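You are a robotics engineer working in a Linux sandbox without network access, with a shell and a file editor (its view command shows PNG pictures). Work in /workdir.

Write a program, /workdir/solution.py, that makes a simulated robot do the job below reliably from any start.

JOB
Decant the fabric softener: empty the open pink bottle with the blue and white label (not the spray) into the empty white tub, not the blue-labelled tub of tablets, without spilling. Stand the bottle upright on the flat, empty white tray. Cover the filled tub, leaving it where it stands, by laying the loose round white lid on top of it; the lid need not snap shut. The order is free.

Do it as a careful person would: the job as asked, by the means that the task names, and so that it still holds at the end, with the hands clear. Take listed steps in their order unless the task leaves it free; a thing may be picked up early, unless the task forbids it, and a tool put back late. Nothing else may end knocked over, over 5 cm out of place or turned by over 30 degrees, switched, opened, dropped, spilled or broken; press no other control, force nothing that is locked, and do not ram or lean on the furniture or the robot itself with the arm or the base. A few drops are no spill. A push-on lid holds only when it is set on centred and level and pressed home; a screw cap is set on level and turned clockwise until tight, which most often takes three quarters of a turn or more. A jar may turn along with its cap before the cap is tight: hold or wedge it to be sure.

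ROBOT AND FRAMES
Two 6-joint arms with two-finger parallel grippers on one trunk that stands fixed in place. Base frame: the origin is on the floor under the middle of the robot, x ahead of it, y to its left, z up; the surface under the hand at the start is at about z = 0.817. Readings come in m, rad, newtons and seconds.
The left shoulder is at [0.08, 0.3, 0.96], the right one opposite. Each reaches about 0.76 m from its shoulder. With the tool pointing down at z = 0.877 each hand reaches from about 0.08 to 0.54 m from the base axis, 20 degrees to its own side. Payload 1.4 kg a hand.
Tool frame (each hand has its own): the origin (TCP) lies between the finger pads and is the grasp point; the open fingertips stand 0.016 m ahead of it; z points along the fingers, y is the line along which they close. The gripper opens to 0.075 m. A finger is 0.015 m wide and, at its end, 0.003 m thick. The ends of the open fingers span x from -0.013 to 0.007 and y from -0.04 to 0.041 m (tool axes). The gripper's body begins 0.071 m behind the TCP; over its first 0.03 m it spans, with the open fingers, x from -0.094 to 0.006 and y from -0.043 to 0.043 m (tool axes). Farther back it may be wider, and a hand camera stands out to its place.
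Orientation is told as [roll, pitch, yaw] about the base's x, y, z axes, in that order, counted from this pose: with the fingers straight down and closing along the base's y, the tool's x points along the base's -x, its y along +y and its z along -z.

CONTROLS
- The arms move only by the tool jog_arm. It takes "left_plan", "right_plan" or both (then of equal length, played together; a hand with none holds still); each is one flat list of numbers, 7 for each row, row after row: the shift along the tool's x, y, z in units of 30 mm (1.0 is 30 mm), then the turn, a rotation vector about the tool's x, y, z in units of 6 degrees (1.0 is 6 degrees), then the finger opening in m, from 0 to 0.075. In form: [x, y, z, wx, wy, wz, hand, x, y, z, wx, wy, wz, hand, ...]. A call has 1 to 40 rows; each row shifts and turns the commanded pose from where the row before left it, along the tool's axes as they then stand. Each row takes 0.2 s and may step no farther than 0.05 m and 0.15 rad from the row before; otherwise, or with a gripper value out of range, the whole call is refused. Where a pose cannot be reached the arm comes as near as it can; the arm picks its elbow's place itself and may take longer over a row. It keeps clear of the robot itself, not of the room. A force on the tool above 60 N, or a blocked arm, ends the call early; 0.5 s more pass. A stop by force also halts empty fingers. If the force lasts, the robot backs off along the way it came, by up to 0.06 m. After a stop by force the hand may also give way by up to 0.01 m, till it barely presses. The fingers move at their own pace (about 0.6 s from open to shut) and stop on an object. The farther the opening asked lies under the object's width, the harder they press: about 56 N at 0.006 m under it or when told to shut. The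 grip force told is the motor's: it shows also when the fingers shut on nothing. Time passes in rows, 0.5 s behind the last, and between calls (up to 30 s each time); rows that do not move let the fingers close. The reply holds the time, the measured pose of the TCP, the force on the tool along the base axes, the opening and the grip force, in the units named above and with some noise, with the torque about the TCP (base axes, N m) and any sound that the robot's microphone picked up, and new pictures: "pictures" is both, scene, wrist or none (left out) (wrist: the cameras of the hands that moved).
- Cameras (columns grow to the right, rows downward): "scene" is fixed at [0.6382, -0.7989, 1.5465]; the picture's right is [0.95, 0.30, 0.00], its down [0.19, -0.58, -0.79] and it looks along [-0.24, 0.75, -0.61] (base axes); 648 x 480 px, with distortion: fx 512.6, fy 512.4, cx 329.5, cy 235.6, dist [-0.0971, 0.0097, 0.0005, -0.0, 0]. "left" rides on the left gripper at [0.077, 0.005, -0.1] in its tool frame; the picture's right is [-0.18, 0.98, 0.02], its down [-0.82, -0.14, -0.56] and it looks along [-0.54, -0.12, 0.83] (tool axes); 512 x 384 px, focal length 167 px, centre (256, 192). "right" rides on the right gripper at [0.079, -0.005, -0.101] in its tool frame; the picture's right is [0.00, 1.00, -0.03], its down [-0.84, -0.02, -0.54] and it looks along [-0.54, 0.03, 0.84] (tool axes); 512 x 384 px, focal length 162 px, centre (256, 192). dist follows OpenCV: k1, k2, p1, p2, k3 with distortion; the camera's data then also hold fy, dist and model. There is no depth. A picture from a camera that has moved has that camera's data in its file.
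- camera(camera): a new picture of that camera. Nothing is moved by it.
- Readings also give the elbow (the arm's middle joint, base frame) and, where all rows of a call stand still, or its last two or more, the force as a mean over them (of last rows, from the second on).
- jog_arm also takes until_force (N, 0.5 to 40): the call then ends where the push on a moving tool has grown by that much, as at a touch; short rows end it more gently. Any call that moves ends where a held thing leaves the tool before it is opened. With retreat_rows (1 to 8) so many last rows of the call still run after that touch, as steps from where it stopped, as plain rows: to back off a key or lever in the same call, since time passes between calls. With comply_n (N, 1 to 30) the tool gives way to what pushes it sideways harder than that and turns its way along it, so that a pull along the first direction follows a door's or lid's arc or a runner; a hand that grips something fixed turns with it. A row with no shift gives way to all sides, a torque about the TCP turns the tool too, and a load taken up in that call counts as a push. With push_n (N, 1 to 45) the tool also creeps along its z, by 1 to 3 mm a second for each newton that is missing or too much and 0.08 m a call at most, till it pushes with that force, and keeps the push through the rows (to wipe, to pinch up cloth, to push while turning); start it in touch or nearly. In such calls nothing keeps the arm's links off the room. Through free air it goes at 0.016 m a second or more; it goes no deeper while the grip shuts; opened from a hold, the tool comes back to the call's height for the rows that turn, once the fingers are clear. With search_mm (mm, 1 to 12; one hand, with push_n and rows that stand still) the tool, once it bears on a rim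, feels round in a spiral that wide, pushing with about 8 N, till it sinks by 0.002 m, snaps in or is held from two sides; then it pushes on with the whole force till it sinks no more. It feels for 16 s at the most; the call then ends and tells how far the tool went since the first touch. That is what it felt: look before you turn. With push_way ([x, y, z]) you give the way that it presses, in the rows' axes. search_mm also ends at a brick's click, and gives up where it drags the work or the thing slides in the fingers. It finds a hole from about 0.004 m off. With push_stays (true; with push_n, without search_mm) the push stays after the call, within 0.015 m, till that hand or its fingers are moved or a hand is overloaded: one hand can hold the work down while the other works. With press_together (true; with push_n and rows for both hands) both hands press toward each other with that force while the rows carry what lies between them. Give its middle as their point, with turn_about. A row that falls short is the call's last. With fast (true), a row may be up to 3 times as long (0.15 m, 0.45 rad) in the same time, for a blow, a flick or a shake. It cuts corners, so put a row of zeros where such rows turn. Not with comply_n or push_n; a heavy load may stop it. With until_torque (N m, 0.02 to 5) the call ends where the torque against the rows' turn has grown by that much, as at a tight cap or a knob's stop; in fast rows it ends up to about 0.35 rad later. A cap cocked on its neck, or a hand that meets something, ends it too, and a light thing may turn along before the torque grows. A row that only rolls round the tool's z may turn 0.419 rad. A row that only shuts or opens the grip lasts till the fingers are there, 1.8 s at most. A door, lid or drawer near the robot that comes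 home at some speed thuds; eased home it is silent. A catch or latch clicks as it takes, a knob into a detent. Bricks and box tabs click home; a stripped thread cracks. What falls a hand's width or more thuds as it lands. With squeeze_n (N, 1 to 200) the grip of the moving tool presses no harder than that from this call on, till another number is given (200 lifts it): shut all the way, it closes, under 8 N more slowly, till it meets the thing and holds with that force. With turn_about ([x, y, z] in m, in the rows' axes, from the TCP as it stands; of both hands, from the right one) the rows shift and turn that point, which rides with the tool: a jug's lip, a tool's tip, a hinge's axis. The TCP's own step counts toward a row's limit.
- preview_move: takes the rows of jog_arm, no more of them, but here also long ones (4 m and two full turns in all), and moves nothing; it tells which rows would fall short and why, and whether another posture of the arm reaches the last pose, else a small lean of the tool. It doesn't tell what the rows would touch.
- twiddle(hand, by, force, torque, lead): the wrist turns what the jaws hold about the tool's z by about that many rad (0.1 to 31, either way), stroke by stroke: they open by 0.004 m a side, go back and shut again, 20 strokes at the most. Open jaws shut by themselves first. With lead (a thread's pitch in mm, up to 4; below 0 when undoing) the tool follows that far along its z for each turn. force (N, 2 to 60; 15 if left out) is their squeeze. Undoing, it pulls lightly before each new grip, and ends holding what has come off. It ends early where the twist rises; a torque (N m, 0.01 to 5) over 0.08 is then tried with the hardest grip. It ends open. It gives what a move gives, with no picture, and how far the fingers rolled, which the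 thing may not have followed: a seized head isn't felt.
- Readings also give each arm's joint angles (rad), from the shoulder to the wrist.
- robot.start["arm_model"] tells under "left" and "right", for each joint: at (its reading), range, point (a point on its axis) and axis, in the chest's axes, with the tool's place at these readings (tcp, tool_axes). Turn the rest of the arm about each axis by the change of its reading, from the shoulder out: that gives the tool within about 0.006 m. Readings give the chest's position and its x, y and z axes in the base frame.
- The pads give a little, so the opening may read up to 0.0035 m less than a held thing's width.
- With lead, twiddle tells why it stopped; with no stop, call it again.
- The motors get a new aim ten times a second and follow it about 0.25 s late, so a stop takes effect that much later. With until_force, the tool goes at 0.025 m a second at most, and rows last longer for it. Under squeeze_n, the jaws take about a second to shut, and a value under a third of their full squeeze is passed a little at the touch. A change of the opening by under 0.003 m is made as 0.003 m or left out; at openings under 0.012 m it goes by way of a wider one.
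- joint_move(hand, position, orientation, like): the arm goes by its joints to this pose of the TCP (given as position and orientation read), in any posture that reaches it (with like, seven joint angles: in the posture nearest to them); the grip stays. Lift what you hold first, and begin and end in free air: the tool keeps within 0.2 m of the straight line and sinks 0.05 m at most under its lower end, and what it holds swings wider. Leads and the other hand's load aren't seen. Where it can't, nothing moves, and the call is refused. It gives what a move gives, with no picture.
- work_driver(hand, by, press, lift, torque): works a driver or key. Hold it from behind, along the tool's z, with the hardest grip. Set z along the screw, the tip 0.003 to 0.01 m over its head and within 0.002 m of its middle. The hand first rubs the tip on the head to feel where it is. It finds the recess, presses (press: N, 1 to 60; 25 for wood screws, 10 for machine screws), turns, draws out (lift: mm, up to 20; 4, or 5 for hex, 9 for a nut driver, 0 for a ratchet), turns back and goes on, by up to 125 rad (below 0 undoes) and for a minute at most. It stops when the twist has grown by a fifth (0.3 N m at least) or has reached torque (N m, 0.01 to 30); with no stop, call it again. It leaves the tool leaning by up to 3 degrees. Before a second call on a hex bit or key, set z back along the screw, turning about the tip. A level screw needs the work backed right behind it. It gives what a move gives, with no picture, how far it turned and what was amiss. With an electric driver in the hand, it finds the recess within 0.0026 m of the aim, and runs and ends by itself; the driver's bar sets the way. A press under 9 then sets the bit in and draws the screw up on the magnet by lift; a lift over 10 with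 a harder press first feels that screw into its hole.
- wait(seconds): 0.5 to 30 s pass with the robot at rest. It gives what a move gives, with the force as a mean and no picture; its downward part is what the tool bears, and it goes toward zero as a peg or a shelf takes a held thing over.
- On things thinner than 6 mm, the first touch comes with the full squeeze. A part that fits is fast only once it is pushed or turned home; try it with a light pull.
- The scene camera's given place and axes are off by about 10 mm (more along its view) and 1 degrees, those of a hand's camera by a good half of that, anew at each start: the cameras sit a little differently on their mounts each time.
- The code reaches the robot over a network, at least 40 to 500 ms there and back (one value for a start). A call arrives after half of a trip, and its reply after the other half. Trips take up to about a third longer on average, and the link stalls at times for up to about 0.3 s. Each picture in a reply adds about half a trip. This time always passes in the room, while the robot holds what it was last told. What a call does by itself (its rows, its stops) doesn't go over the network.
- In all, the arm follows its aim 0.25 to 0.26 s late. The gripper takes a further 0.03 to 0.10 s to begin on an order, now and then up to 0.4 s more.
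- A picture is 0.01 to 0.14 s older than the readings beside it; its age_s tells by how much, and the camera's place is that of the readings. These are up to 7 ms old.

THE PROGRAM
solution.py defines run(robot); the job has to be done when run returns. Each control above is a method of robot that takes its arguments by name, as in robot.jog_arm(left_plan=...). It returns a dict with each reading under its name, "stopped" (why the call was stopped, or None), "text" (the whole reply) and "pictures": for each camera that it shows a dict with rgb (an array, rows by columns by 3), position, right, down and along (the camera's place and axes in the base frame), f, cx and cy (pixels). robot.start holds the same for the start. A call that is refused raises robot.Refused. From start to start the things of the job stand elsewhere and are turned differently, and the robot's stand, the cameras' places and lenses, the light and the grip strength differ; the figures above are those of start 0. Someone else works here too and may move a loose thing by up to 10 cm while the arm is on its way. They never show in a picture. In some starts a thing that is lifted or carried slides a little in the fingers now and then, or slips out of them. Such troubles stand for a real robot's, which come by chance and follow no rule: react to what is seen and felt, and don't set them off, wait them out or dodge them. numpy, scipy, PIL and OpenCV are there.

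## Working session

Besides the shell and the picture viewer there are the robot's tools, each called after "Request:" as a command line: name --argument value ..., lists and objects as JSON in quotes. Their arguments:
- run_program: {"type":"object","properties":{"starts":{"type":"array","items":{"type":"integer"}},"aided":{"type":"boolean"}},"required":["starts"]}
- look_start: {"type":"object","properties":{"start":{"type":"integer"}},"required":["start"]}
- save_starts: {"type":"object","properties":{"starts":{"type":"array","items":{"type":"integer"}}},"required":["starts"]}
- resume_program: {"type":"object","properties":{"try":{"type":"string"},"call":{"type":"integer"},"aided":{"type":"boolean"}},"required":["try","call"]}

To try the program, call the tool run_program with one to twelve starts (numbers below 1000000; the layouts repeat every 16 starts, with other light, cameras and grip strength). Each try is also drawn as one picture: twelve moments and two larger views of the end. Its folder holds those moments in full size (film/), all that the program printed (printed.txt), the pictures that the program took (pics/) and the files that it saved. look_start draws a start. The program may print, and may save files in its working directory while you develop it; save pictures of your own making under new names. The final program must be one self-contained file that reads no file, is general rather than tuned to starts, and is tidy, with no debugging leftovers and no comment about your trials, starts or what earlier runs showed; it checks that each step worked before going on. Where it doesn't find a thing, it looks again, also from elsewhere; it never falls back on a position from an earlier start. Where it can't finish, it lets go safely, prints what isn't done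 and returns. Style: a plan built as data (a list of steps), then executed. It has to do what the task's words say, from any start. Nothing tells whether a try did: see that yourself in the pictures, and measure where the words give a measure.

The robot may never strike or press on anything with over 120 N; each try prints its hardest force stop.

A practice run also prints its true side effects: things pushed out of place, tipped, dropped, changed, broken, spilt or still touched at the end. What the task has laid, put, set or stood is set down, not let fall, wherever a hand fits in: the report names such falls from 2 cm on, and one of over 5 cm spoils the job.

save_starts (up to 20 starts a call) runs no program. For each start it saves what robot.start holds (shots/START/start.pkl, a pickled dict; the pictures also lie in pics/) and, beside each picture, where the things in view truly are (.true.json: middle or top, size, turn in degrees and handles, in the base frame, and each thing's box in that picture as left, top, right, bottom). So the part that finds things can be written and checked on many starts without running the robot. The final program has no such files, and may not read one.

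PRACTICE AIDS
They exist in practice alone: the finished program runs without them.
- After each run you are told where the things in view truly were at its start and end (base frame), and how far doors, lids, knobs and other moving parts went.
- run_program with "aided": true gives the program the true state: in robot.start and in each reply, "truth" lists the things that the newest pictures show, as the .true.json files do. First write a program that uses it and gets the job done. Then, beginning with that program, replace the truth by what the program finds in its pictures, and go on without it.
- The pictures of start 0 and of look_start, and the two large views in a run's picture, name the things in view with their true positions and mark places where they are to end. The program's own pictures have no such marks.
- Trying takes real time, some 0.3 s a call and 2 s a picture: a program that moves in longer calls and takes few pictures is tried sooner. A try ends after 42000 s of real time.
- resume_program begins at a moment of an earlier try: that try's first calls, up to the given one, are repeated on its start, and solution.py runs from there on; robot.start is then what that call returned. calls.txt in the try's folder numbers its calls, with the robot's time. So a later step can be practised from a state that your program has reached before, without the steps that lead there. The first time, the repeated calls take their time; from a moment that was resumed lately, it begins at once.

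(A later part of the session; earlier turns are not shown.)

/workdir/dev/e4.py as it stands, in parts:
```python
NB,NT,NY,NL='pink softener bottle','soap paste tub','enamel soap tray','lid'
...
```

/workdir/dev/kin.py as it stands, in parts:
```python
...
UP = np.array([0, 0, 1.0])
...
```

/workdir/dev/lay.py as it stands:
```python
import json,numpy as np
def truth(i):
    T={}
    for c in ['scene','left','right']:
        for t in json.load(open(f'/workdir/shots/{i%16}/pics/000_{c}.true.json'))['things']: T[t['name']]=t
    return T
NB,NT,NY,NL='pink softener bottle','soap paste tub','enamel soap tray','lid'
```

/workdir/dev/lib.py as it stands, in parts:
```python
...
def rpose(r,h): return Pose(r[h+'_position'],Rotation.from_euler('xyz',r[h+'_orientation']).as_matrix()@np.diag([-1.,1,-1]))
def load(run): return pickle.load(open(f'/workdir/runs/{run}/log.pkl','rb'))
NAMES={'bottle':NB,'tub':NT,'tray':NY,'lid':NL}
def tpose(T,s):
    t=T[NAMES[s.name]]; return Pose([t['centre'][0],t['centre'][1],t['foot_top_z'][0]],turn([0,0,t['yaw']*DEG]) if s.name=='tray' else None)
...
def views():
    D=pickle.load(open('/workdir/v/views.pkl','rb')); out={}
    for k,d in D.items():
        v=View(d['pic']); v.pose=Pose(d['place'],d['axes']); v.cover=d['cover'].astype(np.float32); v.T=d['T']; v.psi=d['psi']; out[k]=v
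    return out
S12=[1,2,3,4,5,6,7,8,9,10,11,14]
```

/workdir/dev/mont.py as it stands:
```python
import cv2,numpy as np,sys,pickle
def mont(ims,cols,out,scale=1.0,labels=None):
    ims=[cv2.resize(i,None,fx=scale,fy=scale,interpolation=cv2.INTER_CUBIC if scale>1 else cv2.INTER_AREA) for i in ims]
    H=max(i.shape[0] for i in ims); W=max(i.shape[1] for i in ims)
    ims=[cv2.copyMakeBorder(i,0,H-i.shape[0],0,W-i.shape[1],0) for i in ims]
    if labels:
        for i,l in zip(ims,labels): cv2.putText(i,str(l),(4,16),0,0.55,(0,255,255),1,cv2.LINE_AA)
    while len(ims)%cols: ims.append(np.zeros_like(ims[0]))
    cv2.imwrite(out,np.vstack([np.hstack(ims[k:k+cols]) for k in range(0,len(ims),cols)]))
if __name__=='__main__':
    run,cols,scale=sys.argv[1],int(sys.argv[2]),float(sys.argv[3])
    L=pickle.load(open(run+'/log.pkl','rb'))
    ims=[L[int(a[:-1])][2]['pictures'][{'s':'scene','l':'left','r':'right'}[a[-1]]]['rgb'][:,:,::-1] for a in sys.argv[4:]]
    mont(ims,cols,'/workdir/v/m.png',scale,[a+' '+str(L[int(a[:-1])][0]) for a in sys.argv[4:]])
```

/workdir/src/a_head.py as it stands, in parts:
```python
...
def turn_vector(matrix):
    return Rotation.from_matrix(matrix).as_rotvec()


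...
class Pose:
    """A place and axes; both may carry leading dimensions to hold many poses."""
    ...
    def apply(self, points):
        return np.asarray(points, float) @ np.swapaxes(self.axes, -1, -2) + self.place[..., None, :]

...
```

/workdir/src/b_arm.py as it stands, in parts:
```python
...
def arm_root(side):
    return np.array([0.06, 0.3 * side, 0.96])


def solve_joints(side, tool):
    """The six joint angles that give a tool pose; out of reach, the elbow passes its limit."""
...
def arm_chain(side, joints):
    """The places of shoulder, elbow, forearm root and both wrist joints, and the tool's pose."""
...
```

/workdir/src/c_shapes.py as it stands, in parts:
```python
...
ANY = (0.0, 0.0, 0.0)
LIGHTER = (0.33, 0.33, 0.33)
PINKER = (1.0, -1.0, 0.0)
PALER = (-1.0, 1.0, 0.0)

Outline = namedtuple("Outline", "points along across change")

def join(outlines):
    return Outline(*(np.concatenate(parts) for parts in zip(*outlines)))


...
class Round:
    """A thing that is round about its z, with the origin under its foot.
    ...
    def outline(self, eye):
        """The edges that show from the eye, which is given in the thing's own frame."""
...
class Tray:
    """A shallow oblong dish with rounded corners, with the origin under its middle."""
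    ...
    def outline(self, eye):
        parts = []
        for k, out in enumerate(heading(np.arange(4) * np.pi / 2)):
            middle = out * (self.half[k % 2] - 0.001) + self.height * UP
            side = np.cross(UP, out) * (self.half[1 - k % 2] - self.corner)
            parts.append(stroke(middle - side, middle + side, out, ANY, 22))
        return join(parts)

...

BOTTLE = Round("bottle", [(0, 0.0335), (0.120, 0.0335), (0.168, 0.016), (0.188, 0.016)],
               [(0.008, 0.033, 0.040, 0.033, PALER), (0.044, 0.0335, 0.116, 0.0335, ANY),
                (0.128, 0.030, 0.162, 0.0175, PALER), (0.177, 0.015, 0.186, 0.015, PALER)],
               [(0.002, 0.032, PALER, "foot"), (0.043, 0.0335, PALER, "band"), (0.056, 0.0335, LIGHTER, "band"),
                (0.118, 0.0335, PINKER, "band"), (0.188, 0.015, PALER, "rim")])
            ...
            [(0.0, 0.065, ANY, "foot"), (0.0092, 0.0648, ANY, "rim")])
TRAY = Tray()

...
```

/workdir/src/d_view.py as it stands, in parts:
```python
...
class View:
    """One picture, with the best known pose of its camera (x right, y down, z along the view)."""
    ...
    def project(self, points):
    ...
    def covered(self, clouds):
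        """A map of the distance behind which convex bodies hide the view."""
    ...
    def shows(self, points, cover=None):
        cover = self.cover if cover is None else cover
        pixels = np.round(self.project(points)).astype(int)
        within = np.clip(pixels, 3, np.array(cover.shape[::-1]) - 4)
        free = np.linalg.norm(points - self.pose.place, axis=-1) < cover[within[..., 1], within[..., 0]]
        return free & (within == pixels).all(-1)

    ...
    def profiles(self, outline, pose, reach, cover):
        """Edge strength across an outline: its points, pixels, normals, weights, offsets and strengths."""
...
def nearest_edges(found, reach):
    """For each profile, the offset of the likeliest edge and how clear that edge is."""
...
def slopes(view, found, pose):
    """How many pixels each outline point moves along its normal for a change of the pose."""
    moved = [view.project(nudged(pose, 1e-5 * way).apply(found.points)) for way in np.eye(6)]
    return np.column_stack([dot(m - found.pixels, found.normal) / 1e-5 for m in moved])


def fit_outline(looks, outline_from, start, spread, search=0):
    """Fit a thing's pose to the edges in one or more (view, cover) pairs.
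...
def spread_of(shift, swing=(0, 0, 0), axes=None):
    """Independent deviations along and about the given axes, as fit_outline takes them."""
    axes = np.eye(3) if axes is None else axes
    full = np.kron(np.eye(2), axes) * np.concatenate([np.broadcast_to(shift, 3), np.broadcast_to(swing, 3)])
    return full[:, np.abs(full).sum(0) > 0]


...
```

View /workdir/v/m.png

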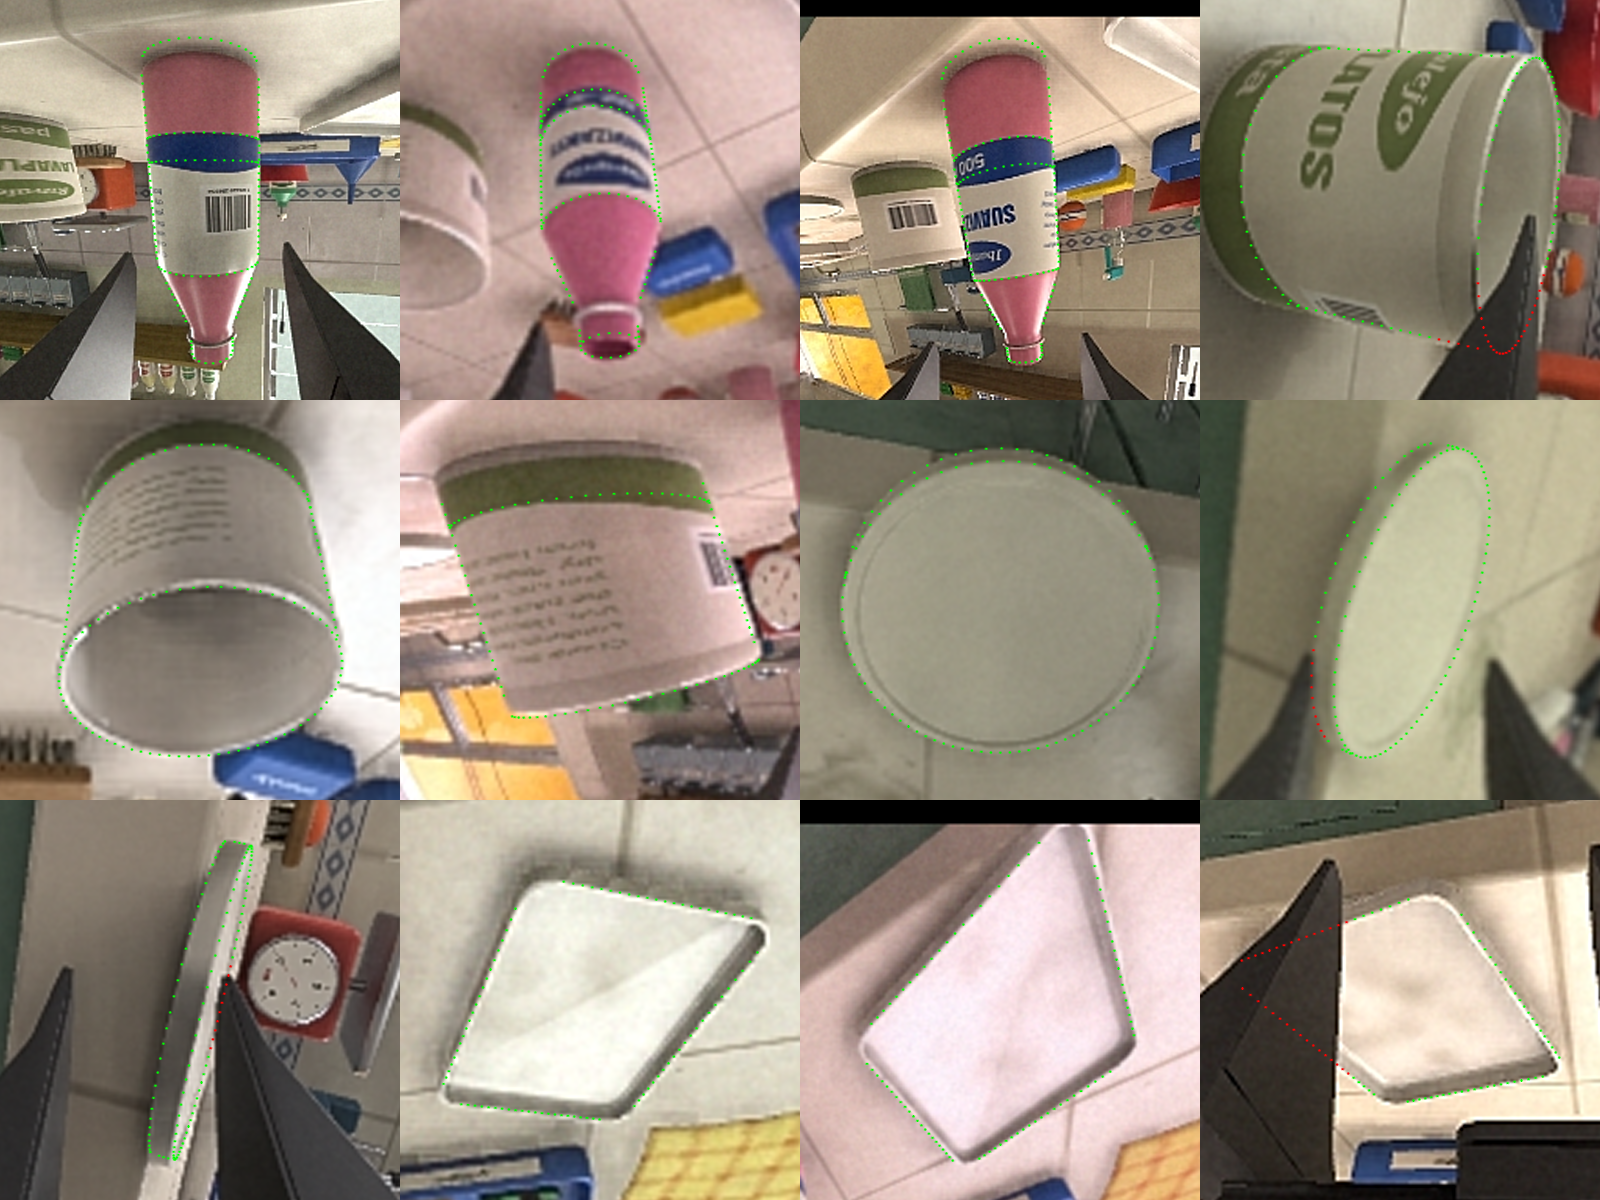

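```bash
cd /workdir/dev && cat > cal_s.py <<'E'
from lib import *
V=views()
DARKER=(-.33,-.33,-.33)
def bottle(x):
    r,hf,rf,h1,h2,h3,c0,c1,rn,ht=x/1000
    return Round("bottle",[(0,.0335),(.188,.016)],[(0.008,r,0.034,r,PALER),(0.040,r,0.110,r,ANY),(0.124,c0,0.162,c1,PALER),(0.178,rn,0.186,rn,PALER)],
      [(hf,rf,PALER,"foot"),(h1,r,PALER,"band"),(h2,r,LIGHTER,"band"),(h3,r,PINKER,"band"),(ht,rn,PALER,"rim")])
def tub(x):
    r0,r1,h1,h2,ht,rt=x/1000; R=lambda h:r0+(r1-r0)*(h-0.005)/0.085
    return Round("tub",[(0,.054),(.097,.061)],[(0.005,r0,0.09,r1,ANY)],[(h1,R(h1),(0,-1.,1.),"band"),(h2,R(h2),LIGHTER,"band"),(ht,rt,ANY,"rim")][1:]+[(h1,R(h1),(0,1.,-1.),"band")])
def lid(x):
    r0,r1,h0,h1=x/1000
    return Round("lid",[(0,.065),(.0095,.065)],[(0.002,r0,0.0075,r1,ANY)],[(h0,r0,ANY,"foot"),(h1,r1,ANY,"rim")])
import lib
for mk,x0,sg,I in ((bottle,[33.4,2,31.5,38,52,114,31,17,15,188],[.1,1,2,5,5,5,3,3,2,.2],[(3,'left'),(5,'left'),(6,'left'),(9,'right'),(11,'right')]),
   (tub,[55,60,6,20,96.5,60.5],[2,1,3,3,.3,.3],[(3,'left'),(6,'left'),(9,'right'),(11,'right'),(15,'right')]),
   (lid,[65,64.8,0,9.2],[.3,.5,.3,.5],[(11,'right'),(12,'right'),(13,'right'),(2,'right')])):
    x0=np.array(x0,float); x=x0.copy(); sh=mk(x); K=[(s,*k) for k in I for s in S12]; n=len(x)
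    P={k:tpose(V[k].T,sh) for k in K}
    for it in range(8):
        sh=mk(x); H=np.diag(1/np.array(sg)**2); g=-H@(x-x0); sup=[]
        for k in K:
            v=V[k]; t=tpose(v.T,sh)
            f=fit_outline([(v,None)],sh.outline,t if it%3==0 else P[k],spread_of(0.007),search=600 if it%3==0 else 0); P[k]=f.pose; sup.append(f.support)
            if f.shown<0.6 or f.support<0.4: continue
            eye=v.pose.place-P[k].place; o=sh.outline(eye); seen=v.shows(P[k].apply(o.points)); fo=v.profiles(o,P[k],5,None); off,cl=nearest_edges(fo,5); w=cl/(1+off**2/(6 if it<3 else 0.7))*fo.weight
            os_=[mk(x+1e-3*e).outline(eye).points for e in np.eye(n)]
            if any(len(a)!=len(o.points) for a in os_): continue
            A=np.column_stack([dot(v.project(P[k].apply(a[seen]))-fo.pixels,fo.normal)/1e-3 for a in os_]); B=slopes(v,fo,P[k])[:,:3]
            Hb=B.T@(B*w[:,None])+np.eye(3)/0.005**2; gb=B.T@(w*off)-(P[k].place-t.place)/0.005**2; Hab=A.T@(B*w[:,None])
            H=H+A.T@(A*w[:,None])-Hab@np.linalg.solve(Hb,Hab.T); g=g+A.T@(w*off)-Hab@np.linalg.solve(Hb,gb)
        x=x+np.linalg.solve(H,g)
    print(sh.name,x)
    for j,k in enumerate(I):
        E=np.array([(P[(s,*k)].place-tpose(V[(s,*k)].T,sh).place)*1000 for s in S12]); print(k,'med',np.median(E,0),'sd',E.std(0),'sup',np.sort(sup[12*j:12*j+12])[[0,1,6]])
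        if k[0] in(6,15,13) and (sh.name,k[0])!=('tub',6): print(E.T.round(0))
E
time python3 cal_s.py
```

```text
bottle [ 33.8    4.74  31.96  40.31  56.05 114.97  29.26  13.54  14.28 188.1 ]
(3, 'left') med [-1.57  0.91  4.1 ] sd [1.41 2.33 3.06] sup [0.73 0.74 0.8 ]
(5, 'left') med [-2.15 -0.82  3.42] sd [3.78 1.75 7.34] sup [0.69 0.69 0.74]
(6, 'left') med [-1.66 -1.41  2.87] sd [3.74 1.69 7.43] sup [0.64 0.64 0.69]
[[ -5.  -1.   2.  -2.  -6.  -2.   6.   2.  -2.  -5.   1.  -7.]
 [ -0.  -1.   1.  -4.  -3.  -2.  -0.  -1.  -1.  -5.  -2.  -4.]
 [ 11.   2.  -5.   6.  14.   3. -10.  -3.   2.  11.  -2.  13.]]
(9, 'right') med [-1.52 -2.07  0.95] sd [1.87 2.93 4.42] sup [0.6  0.72 0.79]
(11, 'right') med [-0.12 -4.08 -0.28] sd [2.09 3.77 5.75] sup [0.   0.24 0.57]
tub [53.85 59.9   5.42 21.92 96.97 59.27]
(3, 'left') med [ 2.08 -1.06  1.62] sd [2.36 3.49 4.39] sup [0.54 0.6  0.72]
(6, 'left') med [ 0.67 -0.94  5.87] sd [4.37 3.16 7.49] sup [0.62 0.67 0.73]
(9, 'right') med [0.21 0.98 3.08] sd [2.03 2.69 4.59] sup [0.62 0.66 0.77]
(11, 'right') med [ 0.77 -0.94  1.13] sd [1.99 2.86 2.34] sup [0.64 0.67 0.74]
(15, 'right') med [0.83 0.63 3.62] sd [7.65 2.23 8.79] sup [0.58 0.58 0.66]
[[-11.  -0.   3.  11.  -3.  12. -11.   2.  -4.   4.  11.  -5.]
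 [  3.  -0.   6.   1.   3.   2.  -3.   2.  -2.   0.  -0.   0.]
 [ 19.   3.   4. -11.   8.  -5.   9.  -1.  11.  -3. -12.   5.]]
lid [63.98 63.68  0.19  8.49]
(11, 'right') med [ 2.01  0.18 -2.8 ] sd [1.1  1.49 3.28] sup [0.7  0.72 0.8 ]
(12, 'right') med [ 2.35 -2.44  0.89] sd [4.7  2.16 7.82] sup [0.65 0.65 0.81]
(13, 'right') med [ 0.72 -2.35  1.44] sd [7.4  2.43 6.36] sup [0.72 0.74 0.78]
[[ -9.   3.   4.   8.   4.   2. -12.  -1.  -4. -11.  10. -10.]
 [ -7.  -0.  -1.   1.  -3.   2.  -5.  -2.  -3.  -4.  -4.  -2.]
 [ 12.   8.   0. -11.   8.   0.   8.  -4.   6.  -1.  -4.   3.]]
(2, 'right') med [ 2.04 -0.09 -1.29] sd [2.35 3.12 2.05] sup [0.53 0.56 0.7 ]
real	0m34.835s
user	0m34.206s
sys	0m0.616s
```

```bash
cd /workdir && python3 - <<'E'
s=open('src/c_shapes.py').read()
a=s.index('BOTTLE = Round'); b=s.index('TRAY = Tray()')
s=s[:a]+'''BOTTLE = Round("bottle", [(0, 0.0335), (0.116, 0.0335), (0.160, 0.016), (0.188, 0.016)],
               [(0.008, 0.0335, 0.036, 0.0335, PALER), (0.042, 0.0337, 0.112, 0.0337, ANY),
                (0.124, 0.0293, 0.160, 0.0143, PALER), (0.178, 0.0143, 0.186, 0.0143, PALER)],
               [(0.004, 0.0315, PALER, "foot"), (0.040, 0.0337, PALER, "band"), (0.0557, 0.0337, LIGHTER, "band"),
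                (0.1147, 0.0337, PINKER, "band"), (0.188, 0.0143, PALER, "rim")])
TUB = Round("tub", [(0, 0.054), (0.097, 0.061)],
            [(0.005, 0.0542, 0.090, 0.0602, ANY)],
            [(0.005, 0.0542, GREENER, "band"), (0.0215, 0.0554, LIGHTER, "band"), (0.097, 0.0597, ANY, "rim")])
LID = Round("lid", [(0, 0.065), (0.0095, 0.065)],
            [(0.002, 0.0645, 0.0075, 0.0645, ANY)],
            [(0.0, 0.0645, ANY, "foot"), (0.0087, 0.0642, ANY, "rim")])
'''+s[b:]
s=s.replace('PALER = (-1.0, 1.0, 0.0)\n','PALER = (-1.0, 1.0, 0.0)\nGREENER = (0.0, 1.0, -1.0)\n')
open('src/c_shapes.py','w').write(s)
E
cd dev; cat > t3.py <<'E'
from lib import *
V=views()
for s in S12:
    L=load(f'007_start{s}')
    for h,ks in (('left',[(3,TRAY),(5,BOTTLE),(6,BOTTLE)]),('right',[(9,TUB),(11,LID),(13,LID),(15,TUB)])):
        txt=''
        for i,sh in ks:
            v=V[s,i,h]; t=tpose(v.T,sh); f=fit_outline([(v,None)],sh.outline,t,spread_of(0.01),search=2000)
            g=View(L[i][2]['pictures'][h]).pose; R=rpose(L[i][2],h).axes
            sk=R.T@turn_vector(v.pose.axes@g.axes.T)/DEG; off=R.T@(t.place-f.pose.place)*1000
            txt+=' %2d'%i+'%5.1f%5.1f%5.1f'%tuple(sk)+' :'+'%4.0f%4.0f%4.0f |'%tuple(off)
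        print('%2d'%s,h[0],txt)
E
python3 t3.py
```

```text
 1 l   3 -1.5  2.4 -2.8 :   3   0  -1 |  5 -1.6  2.6 -3.1 :   9   2   9 |  6 -1.5  2.6 -3.2 :  10   1   8 |
 1 r   9 -0.4  4.4 -3.4 :   7  -8   6 | 11 -0.6  4.4 -3.3 :   4  -2   1 | 13  2.4  1.6  0.3 :   1  -9  13 | 15  3.9  0.7 -1.5 :  -8 -18   9 |
 2 l   3 -0.8  0.3 -1.9 :   1  -2  -8 |  5 -0.9  0.4 -1.9 :   3   0   1 |  6 -0.9  0.7 -2.0 :   2   1   2 |
 2 r   9  1.0 -0.4 -0.7 :   2  -0   1 | 11  0.6 -0.4 -0.7 :   2   1  -4 | 13  0.2 -0.5 -0.5 :   4  -8  -1 | 15  0.5 -0.6 -0.8 :   0  -3   0 |
 3 l   3 -1.3 -1.4  0.8 :  -1  -3 -10 |  5 -1.6 -1.4  1.2 :  -3  -1  -3 |  6 -1.3 -1.0  1.2 :  -4  -1  -3 |
 3 r   9 -0.2  1.1 -1.0 :   2  -3   4 | 11 -0.1  1.2 -1.2 :   2  -2  -1 | 13  0.8  0.6 -0.2 :   7  -1  -6 | 15  1.3  0.2 -0.5 :  -1  -5  -6 |
 4 l   3  1.2  0.9  1.3 :   3   0  -3 |  5  0.9  1.9  2.0 :   5   4   4 |  6  0.9  1.7  2.0 :   5   4   3 |
 4 r   9  0.4 -2.1  1.4 :   1   2 -10 | 11 -0.1 -2.1  1.8 :   1  -0  -7 | 13 -2.3  0.5 -0.4 :   5   9 -12 | 15 -2.6  0.5  0.0 :   8  10 -11 |
 5 l   3 -1.9  2.7 -1.7 :   4   4   1 |  5 -1.5  2.9 -1.7 :  13   6   9 |  6 -1.6  2.8 -1.7 :  13   6   8 |
 5 r   9  0.7  1.1  0.8 :   5  -1   3 | 11 -0.0  1.1  0.9 :   3   2  -1 | 13  0.8 -0.0  2.5 :   7  -9  -4 | 15  2.2 -0.5  1.4 :  -4  -7   2 |
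 6 l   3 -0.4  1.2  0.5 :   2   2  -2 |  5 -0.7  1.6  1.2 :   3   2   3 |  6 -0.6  1.6  1.0 :   3   2   2 |
 6 r   9 -1.6 -2.8 -5.3 :  -1   1  -4 | 11 -2.1 -2.8 -5.0 :   0  -2  -7 | 13 -2.8  0.9 -7.2 :   1  -2  -6 | 15 -2.6  1.4 -6.8 :   8   3 -11 |
 7 l   3  1.2 -2.9  2.6 :  -1  -1  -6 |  5  0.7 -2.5  3.6 :  -8  -3  -7 |  6  0.8 -2.5  3.5 :  -7  -2  -8 |
 7 r   9  3.0  1.3 -0.4 :   3  -3   2 | 11  3.0  1.2 -0.5 :   2  -0  -2 | 13  1.8 -2.1  2.0 :   0  -4  12 | 15  1.7 -2.5  1.4 :  -4  -7  11 |
 8 l   3 -1.5 -1.3 -0.3 :   0  -1  -5 |  5 -0.9 -0.8 -0.4 :  -2   0  -2 |  6 -1.1 -0.7 -0.5 :  -2   0  -3 |
 8 r   9  0.5 -0.8  2.0 :   4  -1  -5 | 11  0.3 -0.7  2.3 :   2   0  -9 | 13 -0.4 -1.0  1.6 :  -4  -3   9 | 15  0.1 -1.0  1.3 :   1   1  -4 |
 9 l   3 -0.6  0.4  0.3 :   2   2  -3 |  5 -0.6  0.3  0.7 :   3   1   3 |  6 -0.7  0.4  0.6 :   2   1   2 |
 9 r   9  0.7  1.0 -2.3 :   6  -3  -0 | 11  0.6  1.3 -2.3 :   3  -1  -8 | 13  0.9 -0.1 -1.4 :   2  -5   4 | 15  1.6 -0.4 -1.9 :  -1  -9   5 |
10 l   3  0.4  2.7 -1.3 : -15   6  11 |  5  0.2  3.0 -1.1 :  11   6   5 |  6  0.3  3.4 -1.3 :  10   7   5 |
10 r   9  1.7 -0.2 -0.8 :   2   1   1 | 11  1.2 -0.1 -0.7 :   1   1  -3 | 13  0.3 -0.8 -0.4 :   0   3  13 | 15  0.7 -1.0 -0.6 :   2   2  -5 |
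11 l   3  1.2 -0.5 -2.3 :   2  -1  -6 |  5  1.2 -0.3 -1.6 :  -1  -0  -2 |  6  1.1 -0.3 -1.7 :  -1   1  -2 |
11 r   9  1.0 -3.6 -0.0 :  -1   3  -5 | 11  0.6 -3.6  0.2 :   1  -1  -8 | 13 -3.2 -2.3 -2.2 :  13   9 -17 | 15 -3.8 -2.0 -1.3 :   8  11 -12 |
14 l   3 -1.8  3.7 -4.4 :   6   2  -6 |  5 -1.8  3.8 -4.1 :  11   6   9 |  6 -1.9  3.8 -4.2 :  11   6   9 |
14 r   9  2.4  0.9  1.3 :   4  -1   0 | 11  1.9  1.2  1.2 :   3   2  -7 | 13  0.9 -1.3  3.5 :  -0  -1   8 | 15  1.1 -1.8  2.6 :  -2  -4   5 |
```

```bash
cd /workdir/dev; cat > t4.py <<'E'
from lib import *
import os
if not os.path.exists('../v/obs.pkl'):
  V=views(); D={}
  for s in S12:
    L=load(f'007_start{s}')
    for (s_,i,h),v in V.items():
        if s_!=s or h=='scene': continue
        r=L[i][2]; g=View(r['pictures'][h]).pose; t=rpose(r,h); ob=[]
        for sh in (BOTTLE,TUB,LID,TRAY):
            p=tpose(v.T,sh); cov=v.covered([tpose(v.T,o).apply(o.cloud) for o in (BOTTLE,TUB) if o is not sh])
            if np.linalg.norm(p.place-v.pose.place)>0.5: continue
            f=fit_outline([(v,cov)],sh.outline,p,spread_of(0.008),search=2000)
            if f.shown>0.75 and f.support>0.62: ob.append((sh.name,p.place-f.pose.place,f.sure[:3,:3],p.place-t.place))
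        D.setdefault((s,h),[]).append((i,t.place,t.axes,turn_vector(v.pose.axes@g.axes.T),ob))
  pickle.dump(D,open('../v/obs.pkl','wb'))
D=pickle.load(open('../v/obs.pkl','rb'))
def jac(sd,q):
    t=arm_chain(sd,q)[1]; m=arm_chain(sd,q+1e-5*np.eye(6))[1]
    return np.hstack([m.place-t.place,turn_vector(m.axes@t.axes.T)]).T/1e-5
for tb in (1e-5,0.02):
  X=[];RO=[];RP=[];E0=[]
  for (s,h),vs in D.items():
    sd=1 if h=='left' else -1; A=[];b=[];kind=[]
    for i,p,R,sk,ob in vs:
        J=jac(sd,solve_joints(sd,Pose(p,R))); J=np.hstack([J,np.vstack([np.eye(3),np.zeros((3,3))]),np.vstack([np.zeros((3,3)),R])])
        if i==0: J0=J
        A.append(J[3:]/(0.3*DEG)); b.append(sk/(0.3*DEG)); kind+=[(0,i)]
        for n,off,S,lev in ob:
            W=np.linalg.cholesky(np.linalg.inv(np.linalg.inv(S)+np.eye(3)*0.002**2)).T
            A.append(W@J[:3]); b.append(W@off); kind+=[(1,i)]
    A=np.vstack(A);b=np.concatenate(b); sg=np.r_[[4*DEG]*6,[tb]*3,[0.5*DEG]*3]; w=np.ones(len(b))
    for _ in range(5): x=np.linalg.solve(A.T@(A*w[:,None])+np.diag(1/sg**2),A.T@(w*b)); res=b-A@x; w=1/(1+res**2/4)
    k=np.array(kind); res=res.reshape(-1,3); RO+=list(res[k[:,0]==0]); RP+=list(res[k[:,0]==1]); X.append(np.r_[x[:6]/DEG,x[6:9]*1000]); E0.append((J0@x)[:3]*1000)
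  X=np.array(X); print(tb,'ori',np.std(RO,0),np.median(np.abs(RO)),'pos',np.std(RP,0),np.median(np.abs(RP)),'E0',np.mean(E0,0),np.std(E0,0)); print(X.mean(0),X.std(0))
  if tb<1e-3: print(np.c_[X[:,:6],E0].round(1)[::2])
E
python3 t4.py
```

```text
1e-05 ori [0.81 0.81 0.55] 0.47514578534732177 pos [1.06 1.05 1.59] 0.6856719439853327 E0 [-2.13  0.13  0.13] [1.69 1.72 1.87]
[ 0.02  0.02  0.02  0.47  0.23  0.    0.   -0.   -0.  ] [0.53 1.64 1.83 2.17 1.45 2.11 0.   0.   0.  ]
[[-0.2  2.6 -3.4  5.1 -0.8 -3.5 -6.1 -1.6  1.5]
 [ 0.2 -0.3  0.3  0.1  0.4 -0.6 -1.3 -0.3  0.7]
 [-0.4  0.2 -0.   0.7 -0.8 -1.4 -3.2 -1.  -0.5]
 [ 0.  -2.9  3.5 -3.4  0.1  1.3 -0.9  0.8  1. ]
 [ 0.   0.9 -1.   1.8 -0.1  0.6 -3.4  1.  -0.3]
 [-0.3 -2.2  2.6 -3.1 -1.8 -5.7  1.5 -0.5  0.7]
 [ 1.2  1.  -1.2  1.8  3.4  0.6 -2.2 -2.4  0.1]
 [-0.2 -1.2  1.2 -0.2  0.1  1.8 -3.8  0.2  2.6]
 [ 0.3  0.5 -0.7  1.6  0.4 -2.2 -3.2 -1.3  1.1]
 [ 0.6 -0.7  0.7 -0.   1.1 -0.3 -2.7  0.1  1.6]
 [ 0.7 -3.4  3.7 -3.6  1.9  0.6 -0.8 -0.9  3.3]
 [ 1.1  0.  -0.1  1.2  2.6  2.1 -4.2  0.4  1.2]]
0.02 ori [0.6  0.78 0.45] 0.4075288518637512 pos [0.85 0.6  1.29] 0.5209731836687412 E0 [-2.26 -0.46  0.62] [1.42 1.16 1.47]
[-0.14 -0.46  0.5   0.45  0.28 -0.19  1.72 -1.13 -0.52] [0.6  0.84 0.75 1.94 1.4  2.2  7.53 3.39 3.04]
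```

```bash
cd /workdir/dev; cat > t5.py <<'E'
from lib import *
D=pickle.load(open('../v/obs.pkl','rb'))
def jac(sd,q):
    t=arm_chain(sd,q)[1]; m=arm_chain(sd,q+1e-5*np.eye(6))[1]
    return np.hstack([m.place-t.place,turn_vector(m.axes@t.axes.T)]).T/1e-5
NN=['bottle','tub','lid','tray']
for use in ([0,0,0,0],[1,0,0,0],[1,1,0,1],[1,1,1,1]):
  nc=3+3+6+8; N=nc+12*len(D); A=[];b=[];kind=[]
  for k,((s,h),vs) in enumerate(D.items()):
    sd=1 if h=='left' else -1
    for i,p,R,sk,ob in vs:
        J=jac(sd,solve_joints(sd,Pose(p,R))); 
        if i==0: J0=J.copy()
        c=R@[-0.04,0,-0.11]; tau=J.T@np.r_[-UP*10,np.cross(c,-UP*10)]
        if i==0: G0=(J*tau)[:3]
        G=J*tau; G[:3]-=G0
        M=np.zeros((6,N)); M[:3,:3]=R; M[3:,3:6]=R; M[:,6:12]=G
        o=nc+12*k; M[:,o:o+6]=J; M[:3,o:o+6]-=J0[:3]; M[:3,o+6:o+9]=np.eye(3); M[3:,o+9:o+12]=R
        A.append(M[3:]/(0.3*DEG)); b.append(sk/(0.3*DEG)); kind+=[(-1,i)]
        for n,off,S,lev in ob:
            W=np.linalg.cholesky(np.linalg.inv(np.linalg.inv(S)+np.eye(3)*0.002**2)).T; Mm=M[:3].copy(); Mm[:,12+NN.index(n)]=lev-R@[0.078,0,-0.1]; Mm[2,16+NN.index(n)]=1
            A.append(W@Mm); b.append(W@off); kind+=[(NN.index(n),i)]
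  A=np.vstack(A);b=np.concatenate(b); sg=np.r_[[0.005*use[0]]*3,[0.01*use[1]]*3,[0.01*use[2]]*6,[0.02*use[3]]*4,[0.002*use[3]]*4,np.tile(np.r_[np.array([1,1,1,2.2,2.2,2.2])*DEG,[0.002]*3,[0.4*DEG]*3],len(D))]+1e-7; w=np.ones(len(b))
  for _ in range(5): x=np.linalg.solve(A.T@(A*w[:,None])+np.diag(1/sg**2),A.T@(w*b)); res=b-A@x; w=1/(1+res**2/4)
  k=np.array(kind); res=res.reshape(-1,3)
  print(use,'ori',np.median(np.abs(res[k[:,0]<0]),0)*1.48,'pos',np.median(np.abs(res[k[:,0]>=0]),0)*1.48); print('  ',x[:3]*1000,x[3:6]/DEG,x[6:12]*1000,x[12:16]*100,x[16:20]*1000); X=x[nc:].reshape(-1,12)/np.r_[[DEG]*6,[1e-3]*3,[DEG]*3]; print('  ',X.mean(0),X.std(0))
E
python3 t5.py
```

```text
[0, 0, 0, 0] ori [0.65 0.89 0.47] pos [0.8  0.58 1.18]
   [ 0. -0. -0.] [-0. -0.  0.] [ 0.  0.  0.  0. -0. -0.] [ 0.  0. -0. -0.] [-0. -0.  0.  0.]
   [-0.1  -0.28  0.32  0.41  0.28 -0.12 -1.66 -0.23  0.12 -0.01 -0.12  0.04] [0.52 0.44 0.36 1.84 1.34 2.13 1.06 0.75 0.88 0.23 0.25 0.09]
[1, 0, 0, 0] ori [0.58 0.88 0.46] pos [0.81 0.44 1.18]
   [ 1.87 -0.91 -1.92] [ 0. -0. -0.] [ 0.  0.  0.  0. -0. -0.] [ 0.  0. -0. -0.] [ 0. -0.  0.  0.]
   [-0.13 -0.13  0.18  0.37  0.32 -0.1   0.19  0.03  0.04  0.02 -0.1  -0.01] [0.54 0.34 0.36 1.86 1.34 2.11 1.08 0.68 0.86 0.22 0.26 0.08]
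[1, 1, 0, 1] ori [0.67 0.85 0.45] pos [0.45 0.41 0.53]
   [ 2.1  -0.49 -2.56] [ 0.   -0.11 -0.32] [ 0.  0.  0.  0. -0. -0.] [ 1.5   0.26 -1.16 -0.08] [ 1.34 -1.74 -0.37  2.17]
   [-0.08 -0.17  0.28  0.3   0.31 -0.05  0.03 -0.1   0.06  0.   -0.   -0.01] [0.54 0.29 0.34 1.91 1.35 2.07 1.2  0.69 0.87 0.22 0.26 0.09]
[1, 1, 1, 1] ori [0.56 0.44 0.38] pos [0.41 0.4  0.5 ]
   [ 1.43 -0.29 -1.43] [-0.12 -0.05 -0.42] [  0.     0.34   0.48   7.75 -15.24  -2.87] [ 1.49  0.23 -1.17 -0.11] [ 2.   -1.14  0.15  2.57]
   [-0.15 -0.28  0.17  0.11  0.33 -0.12  0.1  -0.23  0.15 -0.   -0.   -0.01] [0.52 0.26 0.35 1.92 1.37 2.07 1.06 0.71 0.86 0.22 0.26 0.09]
```

```bash
cd /workdir/dev; cat > t6.py <<'E'
from lib import *
for s in S12[:8]:
    L=load(f'007_start{s}')
    for h,sd,I in (('left',1,[1,3,4,5,6,7,8]),('right',-1,[2,9,10,11,12,13,14,15])):
        O=np.array([solve_joints(sd,Pose(*L[i][3][h]))-solve_joints(sd,rpose(L[i][2],h)) for i in I])/DEG
        print(s,h[0],np.median(np.abs(O),0),np.abs(O).max(0),np.abs(O).min(0),round(L[0][2][h+'_position'][2]-truth(s)[NL]['foot_top_z'][0],4))
        if s==1: print(O)
L=load('004_start0'); h='left'
for i in (4,5,6,7,8,10,12,13,14,15,16,17,18,20,21,22,23,24,25,26,27,28,29): print(i,L[i][0],(solve_joints(1,Pose(*L[i][3][h]))-solve_joints(1,rpose(L[i][2],h)))/DEG,L[i][2]['left_ft_force'],[(t['foot_top_z'][0],t['tilt']) for t in L[i][2]['truth'] if t['name']==NB])
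E
python3 t6.py
```

```text
1 l [0.39 0.34 0.68 0.27 0.16 0.12] [0.51 0.58 0.82 0.81 0.42 0.24] [0.03 0.23 0.18 0.02 0.01 0.  ] 0.0747
[[-0.18 -0.34  0.45  0.27 -0.1   0.2 ]
 [ 0.39  0.52 -0.82  0.34  0.21  0.07]
 [-0.51 -0.58  0.68 -0.81 -0.16 -0.12]
 [ 0.4   0.32  0.18 -0.02  0.23  0.16]
 [ 0.25  0.28 -0.8   0.14  0.42  0.24]
 [ 0.03 -0.43 -0.75  0.75  0.01 -0.11]
 [-0.5   0.23 -0.23  0.1  -0.11  0.  ]]
1 r [0.2  0.57 0.38 0.34 0.33 0.27] [0.34 1.08 1.46 0.88 0.63 0.49] [0.02 0.2  0.12 0.03 0.02 0.05] 0.0737
[[-0.19 -0.24  0.15  0.3   0.02  0.19]
 [ 0.21  1.08 -1.46  0.77  0.1  -0.24]
 [-0.09 -0.54  0.17 -0.03  0.11  0.3 ]
 [ 0.34  0.59 -0.32 -0.37  0.63  0.31]
 [-0.34 -0.26 -0.12  0.08 -0.48 -0.05]
 [-0.32  1.07 -0.44 -0.88 -0.49  0.49]
 [ 0.02 -0.2  -0.48 -0.24 -0.44  0.33]
 [-0.05  1.03 -0.72  0.41 -0.21  0.08]]
2 l [0.21 0.78 0.6  0.44 0.15 0.28] [0.33 0.98 0.73 0.97 0.23 0.33] [0.06 0.06 0.34 0.23 0.08 0.04] 0.0593
2 r [0.21 0.43 0.36 0.42 0.17 0.16] [0.49 0.78 0.59 1.34 0.42 0.75] [0.01 0.17 0.03 0.06 0.08 0.  ] 0.0584
3 l [0.08 0.4  0.51 0.38 0.18 0.17] [0.45 0.69 0.64 0.51 0.47 0.47] [0.   0.05 0.18 0.27 0.01 0.02] 0.0642
3 r [0.1  0.58 0.46 0.14 0.15 0.26] [0.25 0.81 0.97 0.69 0.51 0.66] [0.02 0.26 0.3  0.01 0.02 0.06] 0.0634
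4 l [0.14 0.39 0.43 0.29 0.2  0.05] [0.41 0.97 1.18 0.59 0.31 0.37] [0.01 0.2  0.21 0.11 0.03 0.  ] 0.062
4 r [0.23 0.68 0.51 0.59 0.29 0.31] [0.37 0.98 1.35 1.36 0.57 0.72] [0.04 0.39 0.01 0.12 0.22 0.01] 0.0612
5 l [0.19 0.32 0.36 0.52 0.17 0.1 ] [0.39 0.75 0.58 1.12 0.46 0.78] [0.03 0.05 0.15 0.03 0.05 0.03] 0.065
5 r [0.35 0.52 0.49 0.66 0.43 0.35] [0.63 1.47 0.99 2.45 0.87 1.24] [0.13 0.02 0.06 0.1  0.09 0.03] 0.0638
6 l [0.33 0.51 0.47 0.38 0.18 0.1 ] [0.47 0.65 0.61 0.65 0.28 0.37] [0.14 0.33 0.26 0.2  0.08 0.06] 0.0723
6 r [0.28 0.5  0.4  0.28 0.4  0.28] [0.51 0.66 0.68 0.69 0.46 0.58] [0.13 0.27 0.27 0.04 0.19 0.16] 0.0714
7 l [0.15 0.28 0.7  0.6  0.12 0.19] [0.45 0.7  0.85 0.81 0.27 0.38] [0.03 0.06 0.18 0.33 0.02 0.07] 0.0733
7 r [0.24 0.54 0.38 0.41 0.33 0.3 ] [0.48 1.   0.46 0.66 0.57 0.39] [0.02 0.36 0.13 0.19 0.08 0.03] 0.07
8 l [0.1  0.49 0.37 0.38 0.17 0.05] [0.28 0.6  0.61 0.91 0.27 0.44] [0.   0.11 0.17 0.02 0.   0.01] 0.0561
8 r [0.2  0.48 0.34 0.48 0.31 0.14] [0.42 0.64 0.53 0.94 0.72 0.51] [0.11 0.04 0.06 0.31 0.12 0.02] 0.0553
4 in [ 0.09  0.63 -0.38  0.34 -0.06 -0.22] [-6.5, 3.3, 1.3] [(0.817, 0)]
5 jog_arm [ 0.01  0.61 -0.15  0.36  0.03 -0.19] [-2.2, 0.2, 0.1] [(0.817, 0)]
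6 lift [ 0.08 -2.13 -1.72 -2.15  0.26 -0.12] [0.6, 0.8, -4.7] [(0.825, 4)]
7 near [-0.26 -0.49 -0.61 -0.87 -2.22 -0.46] [-3.1, 0.2, -3.3] [(0.846, 2)]
8 tilt45 [ 0.2  -1.89 -0.37 -1.68  0.49 -0.7 ] [5.4, -1.9, -1.9] [(0.816, 41)]
10 tilt70 [ 0.11 -0.58 -0.3  -1.71  1.77 -0.88] [-0.6, 1.4, -2.5] [(0.856, 64)]
12 tilt85 [ 0.15 -0.22 -0.87 -1.16  2.21 -1.13] [-3.6, 3.8, -3.2] [(0.888, 78)]
13 tilt90 [ 0.15 -0.64 -0.4  -1.36  2.33 -1.  ] [-2.7, 2.2, -2.3] [(0.898, 83)]
14 tilt95 [ 0.07 -0.92  0.06 -1.35  2.21 -1.18] [-8.1, 8.3, -4.8] [(0.916, 88)]
15 tilt100 [ 0.1  -0.56 -0.14 -1.01  2.24 -0.94] [-4.0, 6.1, -3.7] [(0.924, 93)]
16 tilt105 [ 0.15 -0.64  0.83 -1.32  1.84 -0.92] [-4.8, 6.6, -2.9] [(0.93, 99)]
17 tilt110 [ 0.16 -0.99  0.21 -0.39  1.15 -0.24] [3.1, -2.9, -0.1] [(0.925, 105)]
18 tilt115 [ 0.24 -2.37  5.06 -3.15  0.92 -0.72] [-1.6, 3.0, -0.1] [(0.937, 110)]
20 tilt130 [ 2.41  4.36 -6.87  3.5  10.47 -3.59] [-2.2, 2.4, 0.1] [(0.94, 114)]
21 back [  1.75   0.78 -12.75  21.23   7.74 -12.5 ] [8.2, 0.7, 0.5] [(0.831, 14)]
22 over [ 1.96 -6.34 -1.79  7.56  7.37 -8.29] [0.1, -0.2, 1.4] [(0.814, 11)]
23 down [ 1.73 -4.7   0.19  7.16  6.4  -8.4 ] [-0.4, 0.0, 5.3] [(0.814, 10)]
24 down [ 1.56 -4.51  0.1   8.09  6.09 -8.38] [-0.9, -0.3, 4.7] [(0.814, 10)]
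25 down [ 1.55 -4.31  0.28  8.57  6.03 -8.42] [-1.7, 0.8, 6.9] [(0.813, 10)]
26 down [ 1.49 -4.14  0.36  9.22  5.9  -8.43] [-0.5, 0.3, 6.3] [(0.813, 10)]
27 down [ 1.44 -4.15  0.73  9.78  5.9  -8.44] [-2.1, 0.8, 8.1] [(0.813, 10)]
28 down [ 1.26 -4.02  0.94 10.35  5.55 -8.47] [-1.2, 0.9, 7.6] [(0.813, 10)]
29 jog_arm [ 1.25 -5.88 -0.23  5.22  4.97 -8.6 ] [-0.1, 0.3, 3.5] [(0.815, 4)]
```

```bash
cd /workdir/dev; python3 - <<'E'
from lib import *
for i in range(16):
    T=truth(i); print('%2d'%i,' | '.join('%s %.2f %5.2f L%.2f R%.2f'%(k[:3],*T[n]['centre'][:2],gap(T[n]['centre'],arm_root(1)),gap(T[n]['centre'],arm_root(-1))) for k,n in NAMES.items()),T[NL]['yaw']%360-180)
E
```

```text
 0 bot 0.63  0.06 L0.62 R0.67 | tub 0.51 -0.07 L0.58 R0.50 | tra 0.61  0.24 L0.56 R0.77 | lid 0.47 -0.33 L0.75 R0.41 -5.0
 1 bot 0.56  0.15 L0.52 R0.67 | tub 0.63 -0.10 L0.69 R0.60 | tra 0.65  0.29 L0.59 R0.84 | lid 0.52 -0.28 L0.74 R0.46 -3.0
 2 bot 0.68  0.11 L0.64 R0.74 | tub 0.63 -0.05 L0.67 R0.63 | tra 0.56  0.27 L0.50 R0.76 | lid 0.48 -0.30 L0.73 R0.42 -4.0
 3 bot 0.55  0.14 L0.52 R0.66 | tub 0.54 -0.01 L0.57 R0.56 | tra 0.53  0.34 L0.47 R0.79 | lid 0.53 -0.21 L0.70 R0.48 7.0
 4 bot 0.66  0.15 L0.62 R0.75 | tub 0.53 -0.05 L0.59 R0.54 | tra 0.54  0.40 L0.49 R0.84 | lid 0.53 -0.26 L0.73 R0.47 5.0
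 5 bot 0.57  0.01 L0.59 R0.60 | tub 0.59 -0.22 L0.75 R0.54 | tra 0.61  0.21 L0.55 R0.75 | lid 0.46 -0.38 L0.79 R0.41 -4.0
 6 bot 0.66  0.15 L0.61 R0.75 | tub 0.57 -0.02 L0.61 R0.58 | tra 0.55  0.41 L0.50 R0.86 | lid 0.52 -0.26 L0.72 R0.46 5.0
 7 bot 0.51  0.08 L0.50 R0.59 | tub 0.57 -0.10 L0.65 R0.55 | tra 0.54  0.24 L0.48 R0.72 | lid 0.52 -0.27 L0.73 R0.46 4.0
 8 bot 0.49  0.09 L0.48 R0.58 | tub 0.52 -0.04 L0.57 R0.52 | tra 0.55  0.29 L0.49 R0.77 | lid 0.48 -0.29 L0.72 R0.42 -4.0
 9 bot 0.55  0.13 L0.51 R0.65 | tub 0.56 -0.00 L0.59 R0.58 | tra 0.54  0.26 L0.48 R0.74 | lid 0.51 -0.27 L0.73 R0.45 2.0
10 bot 0.70 -0.04 L0.73 R0.69 | tub 0.59 -0.21 L0.73 R0.54 | tra 0.66  0.17 L0.61 R0.76 | lid 0.49 -0.39 L0.81 R0.44 -6.0
11 bot 0.70  0.05 L0.69 R0.73 | tub 0.60 -0.12 L0.68 R0.56 | tra 0.59  0.26 L0.53 R0.77 | lid 0.52 -0.28 L0.74 R0.46 -2.0
12 bot 0.61  0.08 L0.60 R0.67 | tub 0.57 -0.06 L0.62 R0.56 | tra 0.62  0.30 L0.57 R0.82 | lid 0.47 -0.32 L0.74 R0.41 -7.0
13 bot 0.53  0.11 L0.51 R0.63 | tub 0.59 -0.15 L0.69 R0.55 | tra 0.55  0.29 L0.49 R0.77 | lid 0.51 -0.33 L0.78 R0.45 2.0
14 bot 0.59  0.05 L0.59 R0.64 | tub 0.55 -0.19 L0.69 R0.50 | tra 0.65  0.21 L0.60 R0.78 | lid 0.50 -0.36 L0.79 R0.44 -5.0
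15 bot 0.60  0.11 L0.57 R0.68 | tub 0.53 -0.02 L0.57 R0.54 | tra 0.54  0.41 L0.49 R0.85 | lid 0.53 -0.22 L0.70 R0.48 6.0
```

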